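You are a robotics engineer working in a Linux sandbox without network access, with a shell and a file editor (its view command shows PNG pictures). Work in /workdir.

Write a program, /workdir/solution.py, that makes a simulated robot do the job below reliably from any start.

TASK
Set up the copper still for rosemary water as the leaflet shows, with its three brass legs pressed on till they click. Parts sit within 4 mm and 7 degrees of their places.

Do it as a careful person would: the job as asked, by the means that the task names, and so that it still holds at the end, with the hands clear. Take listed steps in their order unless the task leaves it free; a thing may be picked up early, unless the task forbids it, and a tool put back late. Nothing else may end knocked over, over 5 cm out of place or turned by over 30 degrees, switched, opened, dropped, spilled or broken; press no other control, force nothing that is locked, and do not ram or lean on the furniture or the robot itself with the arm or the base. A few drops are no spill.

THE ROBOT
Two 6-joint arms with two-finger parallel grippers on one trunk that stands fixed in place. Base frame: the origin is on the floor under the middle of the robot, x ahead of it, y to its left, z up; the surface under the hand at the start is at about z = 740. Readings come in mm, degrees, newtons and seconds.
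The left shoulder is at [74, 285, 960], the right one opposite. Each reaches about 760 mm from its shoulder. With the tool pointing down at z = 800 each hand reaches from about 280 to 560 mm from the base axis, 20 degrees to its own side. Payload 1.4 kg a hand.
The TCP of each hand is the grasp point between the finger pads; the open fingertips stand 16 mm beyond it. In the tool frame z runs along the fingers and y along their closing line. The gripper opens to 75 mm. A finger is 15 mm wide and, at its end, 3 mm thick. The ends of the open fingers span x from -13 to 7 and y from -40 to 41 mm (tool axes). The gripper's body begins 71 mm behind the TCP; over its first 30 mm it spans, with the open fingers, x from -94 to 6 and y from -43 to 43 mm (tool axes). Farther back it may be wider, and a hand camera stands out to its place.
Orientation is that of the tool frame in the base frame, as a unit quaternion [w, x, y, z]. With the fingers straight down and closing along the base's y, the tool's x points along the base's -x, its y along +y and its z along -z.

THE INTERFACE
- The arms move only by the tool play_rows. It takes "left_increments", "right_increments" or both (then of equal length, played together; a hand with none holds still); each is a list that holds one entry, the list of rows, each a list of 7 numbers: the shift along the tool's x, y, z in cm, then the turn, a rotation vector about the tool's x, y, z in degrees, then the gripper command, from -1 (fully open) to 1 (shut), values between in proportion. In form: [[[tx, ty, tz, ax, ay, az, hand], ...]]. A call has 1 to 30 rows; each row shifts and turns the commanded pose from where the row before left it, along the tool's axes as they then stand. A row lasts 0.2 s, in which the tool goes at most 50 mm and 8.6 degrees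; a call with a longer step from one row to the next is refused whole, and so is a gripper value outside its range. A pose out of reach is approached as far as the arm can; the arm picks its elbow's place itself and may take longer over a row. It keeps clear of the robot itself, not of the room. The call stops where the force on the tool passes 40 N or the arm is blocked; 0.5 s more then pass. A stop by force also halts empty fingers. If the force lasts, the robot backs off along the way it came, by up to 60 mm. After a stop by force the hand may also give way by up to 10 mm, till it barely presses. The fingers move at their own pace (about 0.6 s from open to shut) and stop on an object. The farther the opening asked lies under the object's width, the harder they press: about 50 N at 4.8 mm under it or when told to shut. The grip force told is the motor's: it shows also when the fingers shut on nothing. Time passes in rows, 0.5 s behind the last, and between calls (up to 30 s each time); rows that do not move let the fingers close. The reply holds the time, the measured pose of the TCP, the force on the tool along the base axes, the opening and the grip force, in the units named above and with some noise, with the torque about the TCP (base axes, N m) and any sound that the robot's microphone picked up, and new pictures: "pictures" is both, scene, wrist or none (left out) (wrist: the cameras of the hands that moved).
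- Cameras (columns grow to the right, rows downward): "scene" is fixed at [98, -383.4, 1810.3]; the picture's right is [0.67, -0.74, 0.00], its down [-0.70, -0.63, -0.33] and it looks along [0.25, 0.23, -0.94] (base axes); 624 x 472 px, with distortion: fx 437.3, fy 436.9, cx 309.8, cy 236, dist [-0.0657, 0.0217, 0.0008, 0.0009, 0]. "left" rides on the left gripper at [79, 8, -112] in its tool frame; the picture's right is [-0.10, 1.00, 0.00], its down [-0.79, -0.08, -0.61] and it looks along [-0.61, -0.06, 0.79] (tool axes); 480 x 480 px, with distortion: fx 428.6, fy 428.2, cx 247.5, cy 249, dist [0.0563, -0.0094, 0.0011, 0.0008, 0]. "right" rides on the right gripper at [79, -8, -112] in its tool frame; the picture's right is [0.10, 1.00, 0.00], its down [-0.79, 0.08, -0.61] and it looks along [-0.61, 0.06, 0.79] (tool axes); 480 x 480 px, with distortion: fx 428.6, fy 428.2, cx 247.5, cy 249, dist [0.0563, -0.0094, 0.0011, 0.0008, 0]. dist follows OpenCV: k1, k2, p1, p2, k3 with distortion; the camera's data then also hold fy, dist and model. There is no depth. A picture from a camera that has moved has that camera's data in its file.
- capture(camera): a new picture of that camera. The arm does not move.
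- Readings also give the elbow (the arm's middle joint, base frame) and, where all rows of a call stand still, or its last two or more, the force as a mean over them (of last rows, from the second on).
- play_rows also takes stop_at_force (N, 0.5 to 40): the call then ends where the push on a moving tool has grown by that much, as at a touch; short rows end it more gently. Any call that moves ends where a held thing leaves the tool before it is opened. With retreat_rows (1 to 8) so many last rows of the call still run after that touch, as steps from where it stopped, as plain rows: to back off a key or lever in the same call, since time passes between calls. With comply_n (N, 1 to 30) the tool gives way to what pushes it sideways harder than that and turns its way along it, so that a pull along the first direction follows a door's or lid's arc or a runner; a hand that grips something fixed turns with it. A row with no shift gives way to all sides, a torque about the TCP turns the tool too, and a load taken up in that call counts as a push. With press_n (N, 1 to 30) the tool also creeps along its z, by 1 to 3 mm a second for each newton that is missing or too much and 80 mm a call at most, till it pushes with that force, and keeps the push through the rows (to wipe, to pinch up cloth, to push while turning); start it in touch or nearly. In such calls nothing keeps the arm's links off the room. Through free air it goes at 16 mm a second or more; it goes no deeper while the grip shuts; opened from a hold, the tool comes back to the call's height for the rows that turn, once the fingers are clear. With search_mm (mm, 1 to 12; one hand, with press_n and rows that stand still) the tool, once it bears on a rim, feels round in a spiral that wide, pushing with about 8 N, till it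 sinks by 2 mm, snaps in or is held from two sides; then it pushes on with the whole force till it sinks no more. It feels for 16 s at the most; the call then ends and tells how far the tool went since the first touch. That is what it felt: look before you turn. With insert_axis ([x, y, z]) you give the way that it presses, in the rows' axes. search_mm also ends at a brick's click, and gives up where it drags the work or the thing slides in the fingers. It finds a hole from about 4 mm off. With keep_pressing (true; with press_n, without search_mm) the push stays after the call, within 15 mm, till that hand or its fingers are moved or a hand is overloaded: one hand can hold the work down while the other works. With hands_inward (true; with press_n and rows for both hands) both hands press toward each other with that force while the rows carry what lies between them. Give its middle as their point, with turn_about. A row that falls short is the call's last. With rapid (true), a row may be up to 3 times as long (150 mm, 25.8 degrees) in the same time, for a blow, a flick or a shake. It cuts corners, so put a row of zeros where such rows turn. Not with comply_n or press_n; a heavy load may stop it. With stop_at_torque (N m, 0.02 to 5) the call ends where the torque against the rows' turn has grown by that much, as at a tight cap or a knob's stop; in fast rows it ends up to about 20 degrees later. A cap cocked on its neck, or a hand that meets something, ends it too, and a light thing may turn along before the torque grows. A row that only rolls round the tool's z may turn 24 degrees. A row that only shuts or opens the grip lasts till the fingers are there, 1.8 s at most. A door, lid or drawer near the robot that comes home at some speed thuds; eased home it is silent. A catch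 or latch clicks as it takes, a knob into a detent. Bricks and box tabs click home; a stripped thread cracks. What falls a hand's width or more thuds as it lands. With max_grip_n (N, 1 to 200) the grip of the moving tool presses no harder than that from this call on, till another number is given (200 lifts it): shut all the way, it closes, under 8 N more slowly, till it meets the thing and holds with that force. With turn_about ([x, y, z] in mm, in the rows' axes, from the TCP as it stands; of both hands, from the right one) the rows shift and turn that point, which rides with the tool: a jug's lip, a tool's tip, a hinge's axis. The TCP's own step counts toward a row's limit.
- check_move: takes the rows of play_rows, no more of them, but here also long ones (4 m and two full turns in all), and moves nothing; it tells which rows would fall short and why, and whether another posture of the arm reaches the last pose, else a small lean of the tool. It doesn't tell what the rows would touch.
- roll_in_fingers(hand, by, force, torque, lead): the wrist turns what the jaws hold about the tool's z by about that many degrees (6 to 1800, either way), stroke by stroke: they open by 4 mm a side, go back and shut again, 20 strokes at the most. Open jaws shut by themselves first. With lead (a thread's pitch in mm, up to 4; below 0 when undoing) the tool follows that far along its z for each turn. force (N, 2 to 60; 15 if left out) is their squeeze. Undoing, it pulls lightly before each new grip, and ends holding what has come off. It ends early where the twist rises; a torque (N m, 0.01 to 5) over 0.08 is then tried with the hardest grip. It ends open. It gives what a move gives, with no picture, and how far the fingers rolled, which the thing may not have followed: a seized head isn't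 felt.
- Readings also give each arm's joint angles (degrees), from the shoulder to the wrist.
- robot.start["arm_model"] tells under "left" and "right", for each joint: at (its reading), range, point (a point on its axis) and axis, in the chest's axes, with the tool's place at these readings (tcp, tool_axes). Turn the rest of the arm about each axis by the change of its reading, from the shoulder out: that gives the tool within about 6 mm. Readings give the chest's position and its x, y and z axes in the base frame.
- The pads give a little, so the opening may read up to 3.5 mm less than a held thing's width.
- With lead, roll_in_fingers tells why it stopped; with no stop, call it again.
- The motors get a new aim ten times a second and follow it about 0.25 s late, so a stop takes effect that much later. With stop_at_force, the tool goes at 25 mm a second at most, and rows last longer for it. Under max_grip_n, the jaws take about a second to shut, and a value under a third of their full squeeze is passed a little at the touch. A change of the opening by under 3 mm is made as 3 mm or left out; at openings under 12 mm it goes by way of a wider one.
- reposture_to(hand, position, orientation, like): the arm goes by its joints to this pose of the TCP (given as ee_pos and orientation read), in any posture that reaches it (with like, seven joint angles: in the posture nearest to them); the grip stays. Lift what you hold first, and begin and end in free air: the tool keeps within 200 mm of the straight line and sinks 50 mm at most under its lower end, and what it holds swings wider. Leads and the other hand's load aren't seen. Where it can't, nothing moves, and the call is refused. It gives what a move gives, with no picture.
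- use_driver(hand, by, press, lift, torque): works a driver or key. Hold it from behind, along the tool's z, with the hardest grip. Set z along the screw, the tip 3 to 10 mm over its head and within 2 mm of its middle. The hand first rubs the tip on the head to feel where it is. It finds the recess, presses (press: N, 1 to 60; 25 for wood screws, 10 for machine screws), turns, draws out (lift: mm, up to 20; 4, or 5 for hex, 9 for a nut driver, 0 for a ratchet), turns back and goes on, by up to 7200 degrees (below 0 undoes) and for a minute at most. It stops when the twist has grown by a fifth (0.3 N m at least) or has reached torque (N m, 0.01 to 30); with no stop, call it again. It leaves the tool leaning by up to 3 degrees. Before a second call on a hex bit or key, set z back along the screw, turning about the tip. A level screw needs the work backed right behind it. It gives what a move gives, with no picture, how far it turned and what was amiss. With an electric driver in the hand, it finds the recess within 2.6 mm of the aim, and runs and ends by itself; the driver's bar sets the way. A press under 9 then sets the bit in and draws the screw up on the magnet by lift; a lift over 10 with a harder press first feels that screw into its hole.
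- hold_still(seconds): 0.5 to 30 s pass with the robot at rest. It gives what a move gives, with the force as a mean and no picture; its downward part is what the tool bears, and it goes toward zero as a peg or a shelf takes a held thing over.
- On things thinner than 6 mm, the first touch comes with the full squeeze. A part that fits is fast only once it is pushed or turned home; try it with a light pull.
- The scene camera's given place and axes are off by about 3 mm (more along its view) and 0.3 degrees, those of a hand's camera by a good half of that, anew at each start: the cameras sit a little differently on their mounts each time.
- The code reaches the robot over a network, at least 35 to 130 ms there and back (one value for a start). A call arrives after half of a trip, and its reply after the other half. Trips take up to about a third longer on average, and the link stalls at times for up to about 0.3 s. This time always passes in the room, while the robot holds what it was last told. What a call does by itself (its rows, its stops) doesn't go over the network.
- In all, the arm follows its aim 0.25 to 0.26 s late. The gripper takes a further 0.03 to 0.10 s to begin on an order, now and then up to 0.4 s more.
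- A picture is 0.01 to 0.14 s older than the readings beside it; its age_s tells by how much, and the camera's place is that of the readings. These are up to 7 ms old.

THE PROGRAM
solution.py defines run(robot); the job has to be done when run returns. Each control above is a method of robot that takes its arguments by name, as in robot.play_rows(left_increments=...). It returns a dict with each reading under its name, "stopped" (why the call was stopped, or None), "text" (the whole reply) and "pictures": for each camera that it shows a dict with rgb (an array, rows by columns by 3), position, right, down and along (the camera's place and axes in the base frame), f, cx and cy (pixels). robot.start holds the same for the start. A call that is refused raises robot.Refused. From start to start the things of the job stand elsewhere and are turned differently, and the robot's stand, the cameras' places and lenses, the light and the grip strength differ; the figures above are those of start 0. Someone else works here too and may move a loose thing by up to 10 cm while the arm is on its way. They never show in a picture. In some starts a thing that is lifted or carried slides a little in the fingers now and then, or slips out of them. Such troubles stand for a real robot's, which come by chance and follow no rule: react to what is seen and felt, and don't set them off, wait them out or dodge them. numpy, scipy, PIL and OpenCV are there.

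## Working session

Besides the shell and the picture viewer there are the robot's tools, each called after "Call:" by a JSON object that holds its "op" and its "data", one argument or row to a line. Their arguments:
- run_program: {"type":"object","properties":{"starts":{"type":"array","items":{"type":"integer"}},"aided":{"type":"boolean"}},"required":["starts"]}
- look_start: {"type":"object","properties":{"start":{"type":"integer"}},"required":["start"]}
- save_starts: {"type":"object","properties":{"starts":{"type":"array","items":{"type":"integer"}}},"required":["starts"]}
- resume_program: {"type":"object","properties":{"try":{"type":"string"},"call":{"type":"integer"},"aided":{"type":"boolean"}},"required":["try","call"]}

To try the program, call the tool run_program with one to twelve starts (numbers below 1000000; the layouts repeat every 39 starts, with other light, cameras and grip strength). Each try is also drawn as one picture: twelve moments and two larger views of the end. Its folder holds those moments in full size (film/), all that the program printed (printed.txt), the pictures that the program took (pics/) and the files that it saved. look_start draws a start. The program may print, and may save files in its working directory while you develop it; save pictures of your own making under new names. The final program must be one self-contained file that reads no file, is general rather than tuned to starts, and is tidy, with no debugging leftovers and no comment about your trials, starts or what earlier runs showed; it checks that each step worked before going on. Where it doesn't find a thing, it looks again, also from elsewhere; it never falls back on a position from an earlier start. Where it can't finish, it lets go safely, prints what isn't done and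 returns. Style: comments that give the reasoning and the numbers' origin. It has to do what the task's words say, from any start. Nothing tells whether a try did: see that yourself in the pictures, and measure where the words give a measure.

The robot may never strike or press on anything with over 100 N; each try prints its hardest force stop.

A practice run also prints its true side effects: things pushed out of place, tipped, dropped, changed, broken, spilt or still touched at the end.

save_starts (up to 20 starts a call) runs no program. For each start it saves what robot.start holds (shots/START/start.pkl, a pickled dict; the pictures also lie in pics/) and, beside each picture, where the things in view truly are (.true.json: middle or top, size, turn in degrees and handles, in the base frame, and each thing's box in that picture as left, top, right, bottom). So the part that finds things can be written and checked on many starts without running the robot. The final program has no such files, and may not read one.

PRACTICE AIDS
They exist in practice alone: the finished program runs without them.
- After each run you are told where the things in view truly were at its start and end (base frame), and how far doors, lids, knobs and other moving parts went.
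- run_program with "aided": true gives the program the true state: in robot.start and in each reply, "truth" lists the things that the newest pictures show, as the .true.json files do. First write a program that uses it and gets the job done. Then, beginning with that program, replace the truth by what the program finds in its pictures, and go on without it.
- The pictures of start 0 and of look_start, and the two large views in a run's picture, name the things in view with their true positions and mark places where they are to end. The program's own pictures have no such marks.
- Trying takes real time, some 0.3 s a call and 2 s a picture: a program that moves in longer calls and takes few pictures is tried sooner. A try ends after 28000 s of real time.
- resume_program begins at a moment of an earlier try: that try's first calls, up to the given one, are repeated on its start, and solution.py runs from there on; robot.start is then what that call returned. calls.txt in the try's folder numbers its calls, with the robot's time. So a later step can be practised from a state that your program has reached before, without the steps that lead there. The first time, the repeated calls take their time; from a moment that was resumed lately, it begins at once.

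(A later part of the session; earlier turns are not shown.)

```bash
cd /workdir && ls && wc -l src/*.py exp/hook.py && cat exp/build.sh && cat src/a_kin.py src/b_shape.py
```

```text
__pycache__
exp
geo.py
old
pics
runs
shots
solution.py
src
start0
v
   169 src/a_kin.py
   238 src/b_shape.py
   134 src/c_parts.py
   260 src/d_pic.py
   116 src/d_search.py
    68 src/e_belief.py
   221 src/f_arm.py
   196 src/g_cell.py
   119 src/h_plan.py
   152 src/i_survey.py
   257 src/j_build.py
    72 exp/hook.py
  2002 total
#!/bin/bash
cd /workdir; cat src/*.py "$@" > solution.py; python -m py_compile solution.py && wc -l solution.py
import contextlib
import functools
import itertools

import cv2
import numpy as np
from scipy.linalg import block_diag
from scipy.sparse.csgraph import dijkstra
from scipy.spatial import ConvexHull, cKDTree
from scipy.spatial.transform import Rotation

# ----------------------------------------------------------------------------------------------
# Poses are 4x4 matrices (mm) and angles are degrees. A "step" is a shift and a rotation vector
# in a pose's own axes, as in the robot's rows.
# ----------------------------------------------------------------------------------------------
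X, Y, Z = np.eye(3)
RAD = np.pi / 180
DOWN = np.diag([-1.0, 1, -1])       # the tool with its fingers down, closing along the base's y


def norm(v):
    return np.sqrt(np.sum(np.square(v), -1))


def unit(v):
    return v / np.maximum(norm(v), 1e-9)[..., None]


def angle(a, b):
    return np.degrees(np.arccos(np.clip(np.sum(unit(a) * unit(b), -1), -1, 1)))


def skew(v):
    return np.array([[0, -v[2], v[1]], [v[2], 0, -v[0]], [-v[1], v[0], 0]])


def rot(vector):
    return Rotation.from_rotvec(vector, degrees=True).as_matrix()


def about(axis, degrees):
    a, K = np.asarray(degrees, float)[..., None, None] * RAD, skew(axis)
    return np.eye(3) + np.sin(a) * K + (1 - np.cos(a)) * (K @ K)


def swing(a, b):
    """The shortest turn that takes direction a to direction b."""
    axis = np.cross(a, b)
    if norm(axis) < 1e-9:
        axis = np.cross(a, X if abs(unit(a)[0]) < 0.9 else Y)
    return rot(unit(axis) * angle(a, b))


def pose(R=np.eye(3), p=(0, 0, 0)):
    R, p = np.asarray(R, float), np.asarray(p, float)
    T = np.zeros(np.broadcast_shapes(R.shape[:-2], p.shape[:-1]) + (4, 4))
    T[..., :3, :3], T[..., :3, 3], T[..., 3, 3] = R, p, 1
    return T


def inv(T):
    R = np.swapaxes(T[..., :3, :3], -1, -2)
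    return pose(R, -(R @ T[..., :3, 3:])[..., 0])


def apply(T, points):
    return np.asarray(points, float) @ np.swapaxes(T[..., :3, :3], -1, -2) + (
        T[:3, 3] if T.ndim == 2 else T[..., None, :3, 3])


def shifted(T, by):
    return pose(T[..., :3, :3], T[..., :3, 3] + by)


def stepped(T, step):
    return T @ pose(rot(step[..., 3:]), step[..., :3])


def gap(A, B):
    """The step that takes A to B."""
    T = inv(A) @ B
    return np.concatenate([T[..., :3, 3], Rotation.from_matrix(T[..., :3, :3]).as_rotvec(degrees=True)], -1)


def adjoint(T):
    """Turns a small step of T into the same motion as a step of the frame that T is given in."""
    R = T[:3, :3]
    return np.block([[R, skew(T[:3, 3]) @ R * RAD], [np.zeros((3, 3)), R]])


def heading(v):
    return np.degrees(np.arctan2(v[..., 1], v[..., 0]))


def direction(azimuth, elevation=0.0):
    a, e = np.broadcast_arrays(np.multiply(azimuth, RAD), np.multiply(elevation, RAD))
    return np.stack([np.cos(a) * np.cos(e), np.sin(a) * np.cos(e), np.sin(e)], -1)


def grid(*axes):
    """All combinations of the values, one flat array for each axis."""
    return [a.ravel() for a in np.meshgrid(*axes, indexing="ij")]


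# ----------------------------------------------------------------------------------------------
# The arm, from its shoulder. These figures are robot.start["arm_model"] turned to the readings
# HOME. The two arms are alike but for the sense of joints 1, 5 and 6; the code counts as the
# right arm does, and leaves out the idle third entry of the readings.
# ----------------------------------------------------------------------------------------------
HOME = np.array([0.0, 0, 90, 90, 90, 0])
POINTS = np.array([[0.0, 0, 0], [20, 0, 0], [20, 0, 264], [265, 0, 324], [265, 0, 250], [265, 0, 250]])
AXES = np.array([Z, Y, Y, Y, -X, -Z])
TCP_HOME = pose(DOWN, [221, 0, 83.7])
SHOULDER = {"left": pose(p=[60, 300, 960]), "right": pose(p=[60, -300, 960])}
LOW = np.array([-140.0, -88, 2, -88, 2, -118])
HIGH = np.array([140.0, 118, 175, 88, 178, 118])


def forward(q):
    """The tool's pose at joint angles q, and each joint's point and axis."""
    T, points, axes = pose(p=np.zeros(q.shape[:-1] + (3,))), [], []
    for j in range(6):
        points.append(T[..., :3, :3] @ POINTS[j] + T[..., :3, 3])
        axes.append(T[..., :3, :3] @ AXES[j])
        R = about(AXES[j], q[..., j] - HOME[j])
        T = T @ pose(R, POINTS[j] - R @ POINTS[j])
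    return T @ TCP_HOME, np.stack(points, -2), np.stack(axes, -2)


def twists(q):
    """Column j is the step of the shoulder's frame that moves the tool as a degree of joint j does."""
    _, points, axes = forward(q)
    return np.c_[np.cross(points, axes) * RAD, axes].T


def inverse(T):
    """Joint angles (elbow up) for tool poses T; nan where out of reach.

    Joints 2 to 4 are parallel and the axes of 5 and 6 meet, so that point lies in the upright
    plane through the shoulder, which gives joint 1; the rest is a triangle in that plane."""
    R = T[..., :3, :3]
    wrist = T[..., :3, 3] + R @ (DOWN @ (POINTS[5] - TCP_HOME[:3, 3]))
    q1 = np.arctan2(wrist[..., 1], wrist[..., 0])
    out = direction(q1 / RAD)
    lateral = np.einsum("...i,...ij->...j", np.cross(Z, out), R)
    q5 = np.arccos(np.clip(lateral[..., 2], -1, 1))
    q6 = np.arctan2(lateral[..., 0], lateral[..., 1])
    pitch = np.arctan2(-np.sum(R[..., 2] * out, -1), -R[..., 2, 2])
    drop, upper, fore = POINTS[3, 2] - POINTS[4, 2], POINTS[2, 2], POINTS[3] - POINTS[2]
    r = np.sum(wrist * out, -1) + drop * np.sin(pitch) - POINTS[1, 0]
    z = wrist[..., 2] + drop * np.cos(pitch)
    cosine = (r * r + z * z - upper ** 2 - fore @ fore) / (2 * upper * norm(fore))
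    bend = np.arccos(np.where(abs(cosine) <= 1, cosine, np.nan))
    q2 = np.arctan2(r, z) - np.arctan2(norm(fore) * np.sin(bend), upper + norm(fore) * np.cos(bend))
    q3 = bend + np.arctan2(fore[2], fore[0])
    q = np.degrees(np.stack([q1, q2, q3, pitch + np.pi - q2 - q3, q5, q6], -1))
    return (q + 180) % 360 - 180


def gravity_torques(q):
    """N m about each joint, for masses (kg) guessed from the links' sizes; only the trend matters."""
    T, points, axes = forward(q)
    torques = np.zeros(q.shape)
    for mass, at, last in ((1.5, points[..., 1:3, :].mean(-2), 1), (1.0, points[..., 2:4, :].mean(-2), 2),
                           (0.5, points[..., 3, :], 2), (0.4, points[..., 4, :], 3),
                           (0.9, points[..., 4, :] + 70 * T[..., :3, 2], 5)):
        moment = np.cross(at[..., None, :] - points, -Z) * mass * 9.81e-3
        torques += np.sum(moment * axes, -1) * (np.arange(6) <= last)
    return torques


# ----------------------------------------------------------------------------------------------
# Shapes: turned pieces and convex blocks. They give the edges seen from a point (to be matched
# with a picture), what a ray hits (to tell what is hidden) and distances (to keep clear).
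# ----------------------------------------------------------------------------------------------
MAT, TABLE, WOOD, COPPER, BRASS, RED, BLUE, STEEL, BLACK, WHITE, HERB, OTHER = range(12)


class Lathe:
    """A profile of (radius, height[, material]) corners turned about the z axis of `at`.

    It runs outward along the foot, up the outside and inward over the top. A material holds
    from its corner on. A plain piece shows no edge but its silhouette; `trust` weighs its edges."""

    def __init__(self, *corners, at=np.eye(4), plain=False, trust=1.0):
        self.at, self.plain, self.trust = at, plain, trust
        self.rz = np.array([c[:2] for c in corners], float)
        materials = [corners[0][2]]
        for corner in corners[1:-1]:
            materials.append(corner[2] if len(corner) > 2 else materials[-1])
        self.material = np.array(materials)


def rod(start, end, radius, material):
    along = np.subtract(end, start)
    return Lathe((0, 0, material), (radius, 0), (radius, norm(along)), (0, norm(along)),
                 at=pose(swing(Z, along), start), plain=True)


class Hull:
    def __init__(self, corners, material):
        self.corners, self.material = np.array(corners, float), material
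        self.planes = np.unique(ConvexHull(self.corners).equations.round(6), axis=0)


class Box(Hull):
    """With a `rounding` (the radius of its edges) a box shows its silhouette as edges."""

    def __init__(self, low, high, material=OTHER, rounding=0.0):
        self.low, self.high, self.rounding = np.array(low, float), np.array(high, float), rounding
        super().__init__(list(itertools.product(*zip(self.low + rounding / 4, self.high - rounding / 4))), material)


class Shape:
    SPACING = 1.5       # mm between edge samples: about 4 px at the fingers

    def __init__(self, *pieces):
        self.hulls = [p for p in pieces if isinstance(p, Hull)]
        self.lathes = [p for p in pieces if isinstance(p, Lathe)]
        strips = [(p.at[:3, 3], p.at[:3, 2], p.rz[i], p.rz[i + 1], p.material[i], p.trust)
                  for p in self.lathes for i in range(len(p.material))]
        self.origin, self.axis, self.start, self.end, self.material, strip_trust = map(np.array, zip(*strips))
        self.length = norm(self.end - self.start)
        self.normal = unit(self.end - self.start)[:, ::-1] * [1, -1]
        rows = [row for piece in self.lathes for row in self._circles(piece)]
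        rows += [row for box in self.hulls if getattr(box, "rounding", 0) for row in self._box_edges(box)]
        self.points, self.tangents, self.face_a, self.face_b, self.sharp, self.rounding, trust = map(
            np.concatenate, zip(*rows))
        counts = (self.length / self.SPACING).round().astype(int) * (self.normal[:, 0] > 0.05)
        self.limb_strip = np.repeat(np.arange(len(counts)), counts)
        self.limb_share = np.concatenate([(np.arange(n) + 0.5) / max(n, 1) for n in counts])
        self.trust = np.r_[trust, np.tile(strip_trust[self.limb_strip], 2)]
        self.corners = np.concatenate([self.points] + [hull.corners for hull in self.hulls])
        self.low, self.high = self.corners.min(0), self.corners.max(0)
        self.centre = (self.low + self.high) / 2
        self.radius = norm(self.corners - self.centre).max() + 1

    def skin(self):
        """A few points spread evenly over the surface, each the farthest from those before it."""
        points = self.edges(self.centre + [1e4, 0, 0])[0]
        chosen, far = [], norm(points - self.centre)
        for _ in range(48):
            chosen.append(points[far.argmax()])
            far = np.minimum(far, norm(points - chosen[-1]))
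        return np.array(chosen)

    def _circles(self, piece):
        """Points on the circle of each corner, with the faces that meet there."""
        normals = unit(np.diff(piece.rz, axis=0))[:, ::-1] * [1, -1]
        closed = np.allclose(piece.rz[0], piece.rz[-1])
        for i, (r, z) in enumerate(piece.rz[:-1] if closed else piece.rz):
            if r < 0.5:
                continue
            a, b = (i - 1, i) if closed else (max(i - 1, 0), min(i, len(normals) - 1))
            sharp = not piece.plain and (
                a == b or normals[a] @ normals[b] < 0.85 or piece.material[a] != piece.material[b])
            turn = np.linspace(0, 360, max(16, int(2 * np.pi * r / self.SPACING)), endpoint=False)
            out, up = direction(turn) @ piece.at[:3, :3].T, piece.at[:3, 2]
            yield (piece.at[:3, 3] + r * out + z * up, np.cross(up, out), normals[a, 0] * out + normals[a, 1] * up,
                   normals[b, 0] * out + normals[b, 1] * up, np.full(len(out), sharp), np.zeros(len(out)),
                   np.full(len(out), piece.trust))

    def _box_edges(self, box):
        ends = np.array([box.low + box.rounding, box.high - box.rounding])
        for (k, i, j), a, b in itertools.product(((0, 1, 2), (1, 2, 0), (2, 0, 1)), (0, 1), (0, 1)):
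            count = int((box.high - box.low)[k] / 3 / self.SPACING + 0.25)
            points, ones = np.zeros((count, 3)), np.ones((count, 1))
            points[:, k] = np.linspace(*ends[:, k], count + 2)[1:-1]
            points[:, i], points[:, j] = ends[a, i], ends[b, j]
            yield (points, ones * np.eye(3)[k], ones * (2 * a - 1) * np.eye(3)[i], ones * (2 * b - 1) * np.eye(3)[j],
                   np.full(count, False), np.full(count, box.rounding), np.ones(count))

    def edges(self, eye):
        """Points, tangents and whether each is an edge as seen from `eye` (nothing hidden yet)."""
        sight = eye - self.points
        front_a, front_b = np.sum(self.face_a * sight, 1) > 0, np.sum(self.face_b * sight, 1) > 0
        rim = unit(np.cross(self.tangents, sight))
        rim *= (self.rounding * np.sign(np.sum(rim * (self.face_a + self.face_b), 1)))[:, None]
        points, tangents = [self.points + rim], [self.tangents]
        active = [(front_a != front_b) | self.sharp & front_a]
        # A cone's silhouette is the pair of its lines along which the normal is square to the sight.
        i = self.limb_strip
        axis, (nr, nz), run = self.axis[i], self.normal[i].T, (self.end - self.start)[i]
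        r, z = (self.start[i] + self.limb_share[:, None] * run).T
        height = np.sum((eye - self.origin[i]) * axis, 1)
        toward = eye - self.origin[i] - height[:, None] * axis
        cosine = (r - nz * (height - z) / nr) / np.maximum(norm(toward), 1e-6)
        sine = np.sqrt(np.clip(1 - cosine ** 2, 0, 1))
        for sign in (-1, 1):
            out = cosine[:, None] * unit(toward) + sign * sine[:, None] * np.cross(axis, unit(toward))
            points.append(self.origin[i] + r[:, None] * out + z[:, None] * axis)
            tangents.append(unit(run[:, :1] * out + run[:, 1:] * axis))
            active.append(sine > 0)
        return np.concatenate(points), np.concatenate(tangents), np.concatenate(active)

    def hit(self, eye, rays):
        """Distance to, and material of, the first surface along each unit ray from `eye`."""
        distance, material = np.full(len(rays), np.inf), np.full(len(rays), OTHER)
        offset = self.centre - eye
        near = np.flatnonzero(offset @ offset - np.maximum(rays @ offset, 0) ** 2 < self.radius ** 2)
        if not len(near):
            return distance, material
        rays = rays[near]
        with np.errstate(all="ignore"):
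            # On a strip nr * r = k - nz * z; squared, this is a quadratic along the ray.
            (nr, nz), e = self.normal.T, eye - self.origin
            ez, dz = np.sum(e * self.axis, 1), rays @ self.axis.T
            dd, ed, ee = 1 - dz * dz, rays @ e.T - ez * dz, np.sum(e * e, 1) - ez * ez
            k = np.sum(self.normal * self.start, 1) - nz * ez
            a, b, c = nr * nr * dd - (nz * dz) ** 2, nr * nr * ed + k * nz * dz, nr * nr * ee - k * k
            t = (-b - np.sign(nr) * np.sqrt(np.where(nr == 0, 0, b * b - a * c))) / a
            r, z = np.sqrt(ee + t * (2 * ed + t * dd)) - self.start[:, 0], ez + t * dz - self.start[:, 1]
            along = z * nr - r * nz
            t = np.where((t > 0) & (along >= 0) & (along <= self.length) & (abs(r * nr + z * nz) < 0.02), t, np.inf)
            best, kind = t.min(1), self.material[t.argmin(1)]
            for hull in self.hulls:
                slope = hull.planes[:, :3] @ rays.T
                t = -(hull.planes @ np.r_[eye, 1])[:, None] / slope
                enter, leave = np.where(slope < 0, t, -np.inf).max(0), np.where(slope >= 0, t, np.inf).min(0)
                first = (enter < leave) & (enter > 0) & (enter < best)
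                best, kind = np.where(first, enter, best), np.where(first, hull.material, kind)
        distance[near], material[near] = best, kind
        return distance, material

    def distance(self, points, reach):
        """How far each point lies outside (negative: inside); `reach` stands for anything farther."""
        result = np.full(len(points), float(reach))
        near = np.flatnonzero(np.all((points > self.low - reach) & (points < self.high + reach), 1))
        if not len(near):
            return result
        p = points[near]
        z = p @ self.axis.T - np.sum(self.origin * self.axis, 1)
        square = np.sum(p * p, 1)[:, None] - 2 * p @ self.origin.T + np.sum(self.origin ** 2, 1)
        r, z = np.sqrt(np.maximum(square - z * z, 0)) - self.start[:, 0], z - self.start[:, 1]
        (nr, nz), rows = self.normal.T, np.arange(len(p))
        along, out = z * nr - r * nz, r * nr + z * nz
        beyond = along - np.clip(along, 0, self.length)
        nearest = (out * out + 1.01 * beyond * beyond).argmin(1)
        out, beyond = out[rows, nearest], beyond[rows, nearest]
        best = np.hypot(out, beyond) * np.where(out < -abs(beyond), -1, 1)
        for hull in self.hulls:
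            best = np.minimum(best, (hull.planes[:, :3] @ p.T + hull.planes[:, 3:]).max(0))
        result[near] = np.minimum(best, reach)
        return result


def trace(scene, rays):
    """Distance, material and index of the first of the (shape, pose) along each ray from the origin."""
    distance, material, index = np.full(len(rays), np.inf), np.full(len(rays), OTHER), np.full(len(rays), -1)
    for k, (shape, T) in enumerate(scene):
        d, m = shape.hit(-T[:3, 3] @ T[:3, :3], rays @ T[:3, :3])
        first = d < distance
        distance[first], material[first], index[first] = d[first], m[first], k
    return distance, material, index


def distance_to(scene, points, reach):
    flat, best = points.reshape(-1, 3), np.full(points.size // 3, float(reach))
    low, high = flat.min(0), flat.max(0)
    for shape, T in scene:
        centre = apply(T, shape.centre)
        if norm(centre - np.clip(centre, low, high)) < shape.radius + reach:
            best = np.minimum(best, shape.distance((flat - T[:3, 3]) @ T[:3, :3], reach))
    return best.reshape(points.shape[:-1])


# The hand in the tool's frame, after the task's figures and triangulation in the cameras' pictures.
# Sections of a finger: z, x of its back edge, x of its front edge, thickness.
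FINGER = np.array([[15, -5, 5.5, 2.6], [10, -12, 6, 3.3], [-7, -26, 6.5, 6.2], [-20, -37, 7, 10.6],
                   [-45, -60, 7, 21], [-62, -94, 7, 26]])


@functools.lru_cache(maxsize=None)
def hand_shape(opening):
    """Fingers and the plate that they run on come first: they are what the hand's camera sees."""
    half = opening / 2
    fingers = [Hull([(x, sign * (half + y), z) for z, back, front, thick in FINGER[i:i + 2]
                     for x in (back, front) for y in (0, thick)], BLACK)
               for sign in (-1, 1) for i in range(len(FINGER) - 1)]
    wide = max(45, half + 26)
    return Shape(*fingers, Box((-94, -wide, -88), (7, wide, -61), BLACK), Box((-98, -15, -115), (-70, 15, -88), BLACK),
                 Box((64, -22, -134), (102, 22, -98), BLACK), rod((-44, 0, -200), (-44, 0, -88), 30, BLACK),
                 rod((-20, 0, -118), (70, 0, -118), 9, BLACK))


@functools.lru_cache(maxsize=None)
def hand_balls(opening):
    """Rows of x, y, z, radius that fill the hand, the finer the nearer the fingertips."""
    balls = []
    for z in (13.7, 10, 5, -1, -8, -17, -28, -41, -54):
        back, front, thick = (np.interp(-z, -FINGER[:, 0], FINGER[:, k]) for k in (1, 2, 3))
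        for x in np.linspace(back + thick / 2, front - thick / 2, 3 if z > 10 else 4):
            balls += [(x, sign * (opening + thick) / 2, z, thick / 2) for sign in (-1, 1)]
    wide = max(45, opening / 2 + 26) - 13
    balls += [(x, y, -74, 15) for x in np.linspace(-81, -6, 4) for y in np.linspace(-wide, wide, 5)]
    balls += [(-44, 0, z, 33) for z in (-110, -140, -170)] + [(-84, 0, -102, 18)]
    balls += [(x, 0, -118, 12) for x in (0, 20, 40, 60)] + [(83, y, -116, 21) for y in (-7, 7)]
    return np.array(balls)


def link_balls(points, axes):
    """Balls along upper arm, forearm and wrist, and on the motor of joint 5, which sticks out."""
    centres = [points[..., j, :] * (1 - t) + points[..., j + 1, :] * t
               for j, shares in ((1, (0.5, 0.75, 1)), (2, (0.2, 0.4, 0.6, 0.8, 1)), (3, (0.5,))) for t in shares]
    centres.append(points[..., 4, :] - 58 * axes[..., 4, :])
    return np.stack(centres, -2), np.array([45, 45, 55, 55, 50, 45, 42, 42, 38, 40])
```

```bash
cd /workdir && cat src/c_parts.py && cat exp/hook.py
```

```text
# ----------------------------------------------------------------------------------------------
# The kit. Each part's frame has its origin under its middle and z up as it sits in the still.
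# Overall sizes are the kit's; the profiles were fitted to close pictures of the parts.
# ----------------------------------------------------------------------------------------------
class Kind:
    """grips: zones for the pads, best first: lowest and highest z, width, distance from the axis.
    folds: in how many turns about z it looks alike (0: round). lies: its axis' tilts when lying."""

    def __init__(self, name, pieces, grips=(), folds=0, lies=(), squeeze=30, stands=True):
        self.name, self.shape, self.grips = name, Shape(*pieces), grips
        self.folds, self.lies, self.squeeze, self.stands = folds, lies, squeeze, stands

    def attitudes(self):
        """The turns in which it may rest, close enough together for its edges to take over."""
        step = min(20, 1200 / self.shape.radius)
        yaws = [np.arange(0, 360 / self.folds, step) if self.folds else [0]] + [
            np.arange(0, 360, step) if tilt < 180 else [0] for tilt in self.lies]
        return np.concatenate([about(Z, yaw) @ about(X, tilt) for yaw, tilt in zip(yaws, (0, *self.lies))])

    def lowest(self, R):
        return (self.shape.corners @ R[2]).min()


def on(x, y=0.0, z=0.0):
    return pose(p=(x, y, z))


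TABLE_TOP, BOARD_TOP = 740, 748
BIG_RING, SMALL_RING = on(-68, 0, 20), on(66, 0, 20)
PINS = [pose(p=46 * direction(a)) for a in (0, 120, 240)]
ARCH = np.array([(-67, 0, 20), (-67, 0, 34), (-65.3, 0, 40.5), (-60.5, 0, 45.3), (-54, 0, 47)])
ARCH = np.r_[ARCH, ARCH[::-1] * [-1, 1, 1]]

PLINTH = Kind("plinth", [
    Box((-135, -64.8, 0), (135, 64.8, 19.8), WOOD, 2.8),
    Lathe((45.5, 0, WOOD), (45.5, 7, STEEL), (42.4, 7), (41.1, 4, WOOD), (41.1, 0), at=BIG_RING),
    Lathe((21.5, 0, WOOD), (21.5, 7, STEEL), (18.9, 7), (17.9, 4.8, WOOD), (17.9, 0), at=SMALL_RING),
    *[Lathe((3.5, 0, WOOD), (3.5, 10.4, STEEL), (2.9, 12), (0, 12), at=SMALL_RING @ pin) for pin in PINS]], folds=1)
HOLDERS = Shape(*[Lathe((outer, 8, MAT), (outer, top), (inner, top), (inner, 8), at=on(x, y), trust=0.3)
                  for x, y, inner, outer, top in ((-105, 67, 4.5, 8.5, 20), (-105, -67, 4.5, 8.5, 20),
                                                  (-110, -265, 6, 11, 20), (-100, -340, 3.5, 8.5, 21),
                                                  (0, -350, 5, 10, 27))])
BOARD = Kind("board", [Box((-160, -400, 0), (160, 400, 8), MAT, 1.5), *HOLDERS.lathes], folds=1)
BOILER = Kind("boiler", [Lathe(
    (0, 0, COPPER), (39.2, 0), (40.1, 1), (40.1, 7.2), (42, 12), (44.8, 17), (46.4, 22), (46.7, 28), (45.3, 34),
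    (42.5, 40), (36.5, 46), (25.1, 54), (25.1, 70), (23, 70), (22.3, 53), (43, 28), (38, 3), (0, 3))],
    [(57, 70, 50, 0)], squeeze=40)
BOTTLE = Kind("bottle", [Lathe(
    (0, 0, BLUE), (15.6, 0), (16.8, 1.2), (16.8, 33.6), (9, 41.2), (9, 54), (6, 54), (6, 42), (0, 42))],
    [(43.5, 54, 18, 0), (15, 33, 34, 0)], lies=(90,))
SEAL = Kind("seal", [Lathe((25.7, 0, RED), (29, 0), (29, 11), (22, 11), (22, 8), (25.7, 8), (25.7, 0))],
            [(5, 11, 8, 25)], squeeze=15)
CONE = Kind("drip cone", [Lathe(
    (0, 0, WHITE), (4.2, 0), (5.2, 1), (5.2, 11), (7.8, 11), (14.3, 22), (15.9, 27), (15.9, 33), (13.8, 33),
    (11.5, 23), (2.5, 13), (0, 13))], [(23, 33, 32, 0)], lies=(66,), squeeze=20, stands=False)
COLUMN = Kind("column", [Lathe(
    (17.4, 0, BRASS), (20, 0), (21.2, 1.2), (21.2, 12, COPPER), (25, 12), (25, 24.2), (25.8, 25.4), (25, 26.6),
    (25, 42.3), (25.8, 43.5), (25, 44.7), (25, 62), (22.9, 62), (22.3, 12, BRASS), (17.4, 12), (17.4, 0))],
    [(42, 62, 50, 0), (24, 44, 50, 0)], lies=(90,))
BASKET = Kind("herb basket", [Lathe(
    (0, 0, MAT), (19.4, 0), (20.6, 1.2), (20.6, 28.4, STEEL), (18.1, 28.4), (18.1, 22, HERB), (3, 22, STEEL),
    (3, 48.8, BLACK), (6, 48.8), (6, 63), (4.8, 64), (0, 64))], [(52, 64, 12, 0), (8, 28, 41, 0)], lies=(90, 112))
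DOME = Kind("dome", [Lathe(
    (0, 44, COPPER), (17.5, 12, BRASS), (17.5, 0), (20, 0), (21.2, 1.2), (21.2, 12, COPPER), (25.2, 12), (27.2, 17),
    (28.8, 23), (28.2, 29), (25.8, 35), (21.3, 40), (11, 45), (8.6, 47.5), (8, 50, BRASS), (8, 62), (6.3, 62),
    (4.6, 60, COPPER), (4.6, 52), (0, 52))], [(51, 62, 16, 0), (16, 34, 58, 0)], lies=(125, 72))
LEG = Kind("leg", [Lathe(
    (0, 13, BRASS), (4.2, 13), (4.2, 1.5), (5.5, 0), (7, 0), (7, 92), (4, 92), (4, 99), (2.2, 101), (0, 101))],
    [(70, 92, 14, 0)], lies=(90,), squeeze=60)
CRADLE = Kind("cradle", [
    Lathe((8.2, 0, BLACK), (40.4, 0), (40.4, 5), (34.5, 5), (34.5, 17), (31.9, 17), (30.6, 15), (30.6, 5), (8.2, 5),
          (8.2, 0)),
    *[Lathe((4.8, 0, BLACK), (9, 0), (9, 7), (4.8, 7), (4.8, 0), at=pin) for pin in PINS]],
    [(9, 17, 69, 0), (10, 17, 5, 32)], folds=3)
COOLER = Kind("cooler", [Lathe(
    (4.6, 0, COPPER), (28.4, 0), (29.6, 1.2), (29.6, 56), (30.7, 58), (29.7, 60), (26.7, 60), (26.7, 3), (4.6, 3),
    (4.6, 0))], [(40, 60, 60, 0), (22, 42, 60, 0)], lies=(90,))
COIL = Kind("coil", [
    Lathe((0, 0, COPPER), (3.1, 0), (4.1, 1), (4.1, 18, BRASS), (14.1, 18), (14.1, 23.2), (0, 23.2)),
    Lathe((14, 25.5, COPPER), (19.8, 25.5), (21.8, 29.5), (21.8, 64), (19.8, 68), (14, 68), (14, 25.5), plain=True, trust=0.15),
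    Lathe((4.9, 66, COPPER), (4.9, 79.7, BRASS), (8, 79.7), (8, 93), (6.3, 93), (4.5, 91, COPPER), (4.5, 83), (0, 83))],
    [(80, 93, 16, 0), (38, 60, 44, 0)], lies=(90,), stands=False)
PIPE = Kind("pipe", [
    *[rod(a, b, 5.3, COPPER) for a, b in zip(ARCH, ARCH[1:])],
    Lathe((7, 49, BRASS), (7, 68), (4.6, 68), (3.2, 66.5, COPPER), (3.2, 57), (0, 57)),
    *[Lathe((0, 0, BRASS), (2.5, 0), (3.8, 1.5), (3.8, 10.8), (7.4, 10.8), (7.4, 19.8), (0, 19.8), at=on(x))
      for x in (-67, 67)]], [(55, 68, 14, 0)], folds=2, lies=(90,), squeeze=40, stands=False)
THERMOMETER = Kind("thermometer", [Lathe(
    (0, 0, STEEL), (2.3, 0), (2.3, 13.7), (5.9, 13.7), (5.9, 18.3), (15, 18.3), (15, 28.5), (13.4, 30, WHITE), (0, 30))],
    [(19.5, 30, 30, 0)], lies=(90, 40, 180), squeeze=20, stands=False)

# What stands round the board, from the middle of its underside: table, wall, shelves, a cloth, and
# the wedge that the leaning leaflet stays within however it is turned.
TABLE_SHAPE = Shape(Box((-215, -665, -30), (640, 550, 0), TABLE), rod((385, -550, 0), (385, -550, 75), 125, OTHER))
AROUND = Shape(Box((-900, -900, 0), (900, -660, 900)), Box((150, 590, 0), (900, 900, 250)),
               Hull([(x, y, z) for x, z in ((182, 0), (335, 270), (600, 0), (600, 270)) for y in (-290, 240)], OTHER),
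               rod((600, 0, 0), (600, 0, 1), 1, OTHER))
# The robot's own platform and mast, in the base frame.
STAND = Shape(Box((-120, -452, 790), (168, 452, 870)), rod((0, 0, 870), (0, 0, 1500), 45, OTHER),
              *[rod((60, y, 870), (60, y, 1000), 50, OTHER) for y in (-300, 300)])
# Until the table has been seen, the hands keep above the tallest part and over the near half.
UNSEEN = Shape(Box((168, -900, 700), (900, 900, 860)), rod((168, 0, 700), (168, 0, 701), 1, OTHER))
FAR_HALF = Shape(Box((530, -900, 700), (900, 900, 1020)), Box((0, -900, 700), (900, -600, 1500)), rod((530, 0, 700), (530, 0, 701), 1, OTHER))


class Step:
    """A part and its seat. Each mate names what bears it, a point of that, and the part's point
    that comes to lie there. It slides `depth` mm into its fit, and is lowered `drop` mm in all."""

    def __init__(self, name, kind, mates, depth, drop=0, clicks=False):
        self.name, self.kind, self.mates, self.depth, self.clicks = name, kind, mates, depth, clicks
        self.rise = max(depth, drop) + 18


FOOT = (0, 0, 0)
# The leaflet's steps 2 to 13; its first is the plinth, which stands ready.
STEPS = [
    Step("boiler", BOILER, [("plinth", BIG_RING[:3, 3], FOOT)], 7),
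    Step("bottle", BOTTLE, [("plinth", SMALL_RING[:3, 3], FOOT)], 7, 12),
    Step("lower seal", SEAL, [("boiler", (0, 0, 62), FOOT)], 8),
    Step("drip cone", CONE, [("bottle", (0, 0, 43), FOOT)], 11),
    Step("column", COLUMN, [("lower seal", (0, 0, -1), FOOT)], 12),
    Step("herb basket", BASKET, [("column", (0, 0, 12), FOOT)], 50),
    Step("upper seal", SEAL, [("column", (0, 0, 54), FOOT)], 8, 22),
    Step("dome", DOME, [("upper seal", (0, 0, -1), FOOT)], 12, 23),
    *[Step(f"leg {i + 1}", LEG, [("plinth", (SMALL_RING @ pin)[:3, 3], FOOT)], 12, clicks=True)
      for i, pin in enumerate(PINS)],
    Step("cradle", CRADLE, [(f"leg {i + 1}", (0, 0, 92), pin[:3, 3]) for i, pin in enumerate(PINS)], 9),
    Step("cooler", COOLER, [("cradle", (0, 0, 5), FOOT)], 12),
    Step("coil", COIL, [("cooler", (0, 0, 3), (0, 0, 18))], 18, 75),
    Step("pipe", PIPE, [("dome", (0, 0, 62), (-67, 0, 10.8)), ("coil", (0, 0, 93), (67, 0, 10.8))], 11),
    Step("thermometer", THERMOMETER, [("pipe", (0, 0, 68), (0, 0, 13.7))], 14)]


# ---------------- development hooks (not part of the final program) ----------------
import pickle, time, traceback
np.set_printoptions(precision=2,suppress=True,linewidth=200)
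LOGF=open('log.txt','w');SNAPS=[];REPLIES=[]
class Wrap:
    def __init__(s,robot):
        s._r=robot;s.start=robot.start;s.Refused=robot.Refused;s.n=0;s.last=robot.start;s.truth=[];s.note(robot.start);Wrap.me=s
    def note(s,r):
        for t in r.get('truth') or []:
            s.truth=[u for u in s.truth if not(u['name']==t['name'] and (norm(np.subtract(u['centre'],t['centre']))<20 or t['name'] not in('red seal','brass leg')))]+[t]
    def __getattr__(s,name):
        f=getattr(s._r,name)
        def g(**k):
            s.n+=1;r=f(**k);s.last=r;s.note(r)
            REPLIES.append(dict(n=s.n,name=name,args=k,r={a:(b if a!='pictures' else {c:{x:y for x,y in d.items() if x!='rgb'} for c,d in b.items()}) for a,b in r.items()}))
            return r
        return g
def log(*a):
    w=getattr(Wrap,'me',None)
    print('[%d %.0f]'%(w.n,w.last.get('t',0)) if w else '',*a,file=LOGF,flush=True)
_pic=Arm.picture
def _picture(self):
    p=_pic(self);C=CELL[0]
    SNAPS.append(dict(n=Wrap.me.n,side=self.side,width=self.width,mount=self.camera.local.copy(),cam=self.camera.pose.copy(),tool=self.pose.copy(),
        things=[(t.kind.name,t.pose.copy()) for t in C.things],arms=[(a.pose.copy(),a.width,a.joints.copy(),a.parent.pose.copy()) for a in C.arms],sights=[],tag=TAG[0],truth=Wrap.me.last.get('truth'),grey=p.grey))
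    return p
Arm.picture=_picture;CELL=[None];TAG=['']
_init=Cell.__init__
def _cinit(self,*a): CELL[0]=self;_init(self,*a)
Cell.__init__=_cinit
_sight=Cell.sight
def _csight(self,arm,picture,thing,*a,**k):
    cov=self.belief.relation(thing,arm.camera)[1]
    S=_sight(self,arm,picture,thing,*a,**k)
    if S.visible and SNAPS:
        SNAPS[-1]['sights'].append(dict(i=self.things.index(thing) if thing in self.things else -1,name=thing.kind.name,guess=S.guess,pose=S.pose,cov=cov,q=S.quality,uv=picture.project(apply(S.pose,S.outline.local)).astype(np.float32),found=getattr(S,'found',np.zeros(len(S.outline))).astype(np.float16)))
        log('  see',arm.side[0],thing.kind.name,'q %.2f f %.2f n %d chi %.0f'%(S.quality,getattr(S,'fill',0),len(S.outline),getattr(S,'surprise',0)),S.step.round(1))
    return S
Cell.sight=_csight
_accept=Cell.accept
def _caccept(self,arm,thing,S):
    _accept(self,arm,thing,S)
    if SNAPS and SNAPS[-1]['sights']: SNAPS[-1]['sights'][-1]['taken']=True
    if SNAPS: SNAPS[-1]['cam']=arm.camera.pose.copy();SNAPS[-1]['things']=[(t.kind.name,t.pose.copy()) for t in self.things]
Cell.accept=_caccept
def dump(): pickle.dump(dict(snaps=SNAPS,replies=REPLIES,truth=Wrap.me.truth),open('log.pkl','wb'))
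NAMES={'still plinth':'plinth','copper boiler':'boiler','red seal':'seal','copper column':'column','herb basket':'herb basket','copper dome':'dome','blue bottle':'bottle','drip cone':'drip cone','cooler cradle':'cradle','copper cooler':'cooler','copper coil':'coil','arched pipe':'pipe','dial thermometer':'thermometer','brass leg':'leg','still kit board':'board'}
KINDS={k.name:k for k in list(globals().values()) if isinstance(k,Kind)}

def trace_(*a):
    log(*[np.array(x,float) if isinstance(x,tuple) else round(float(x),2) if isinstance(x,(float,np.floating)) else x for x in a])
    if a[0] in('plan',): TAG[0]=a[1]
    if a[0] in('TROUBLE',): print('[%d]'%Wrap.me.n,TAG[0],a[1])
def report(C,what):
    T=Wrap.me.truth;out=[]
    for t in C.things:
        c=apply(t.pose,t.shape.centre*([0,0,1] if t.kind is CRADLE else 1));u=[u for u in T if NAMES.get(u['name'])==t.kind.name]
        if u:
            u=min(u,key=lambda u:norm(c-u['centre']));out.append('%s %s T%.0f/%.0f'%(t.kind.name[:5],(c-u['centre']).round(1),angle(t.pose[:3,2],Z),u.get('tilt',0)))
        else: out.append('%s at %s T%.0f'%(t.kind.name[:5],c.round(),angle(t.pose[:3,2],Z)))
    log(what,'cpu %.0f'%time.process_time(),len(C.things),'; '.join(out))
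_survey=Surveyor.survey
def _s(self): TAG[0]='survey';_survey(self);report(self,'SURVEY')
Surveyor.survey=_s
def run(robot):
    robot=Wrap(robot);C=Builder(robot)
    try: C.build()
    except Exception as e:
        log(traceback.format_exc());print('FAILED',TAG[0],repr(e))
    finally: report(C,'END');dump()
```

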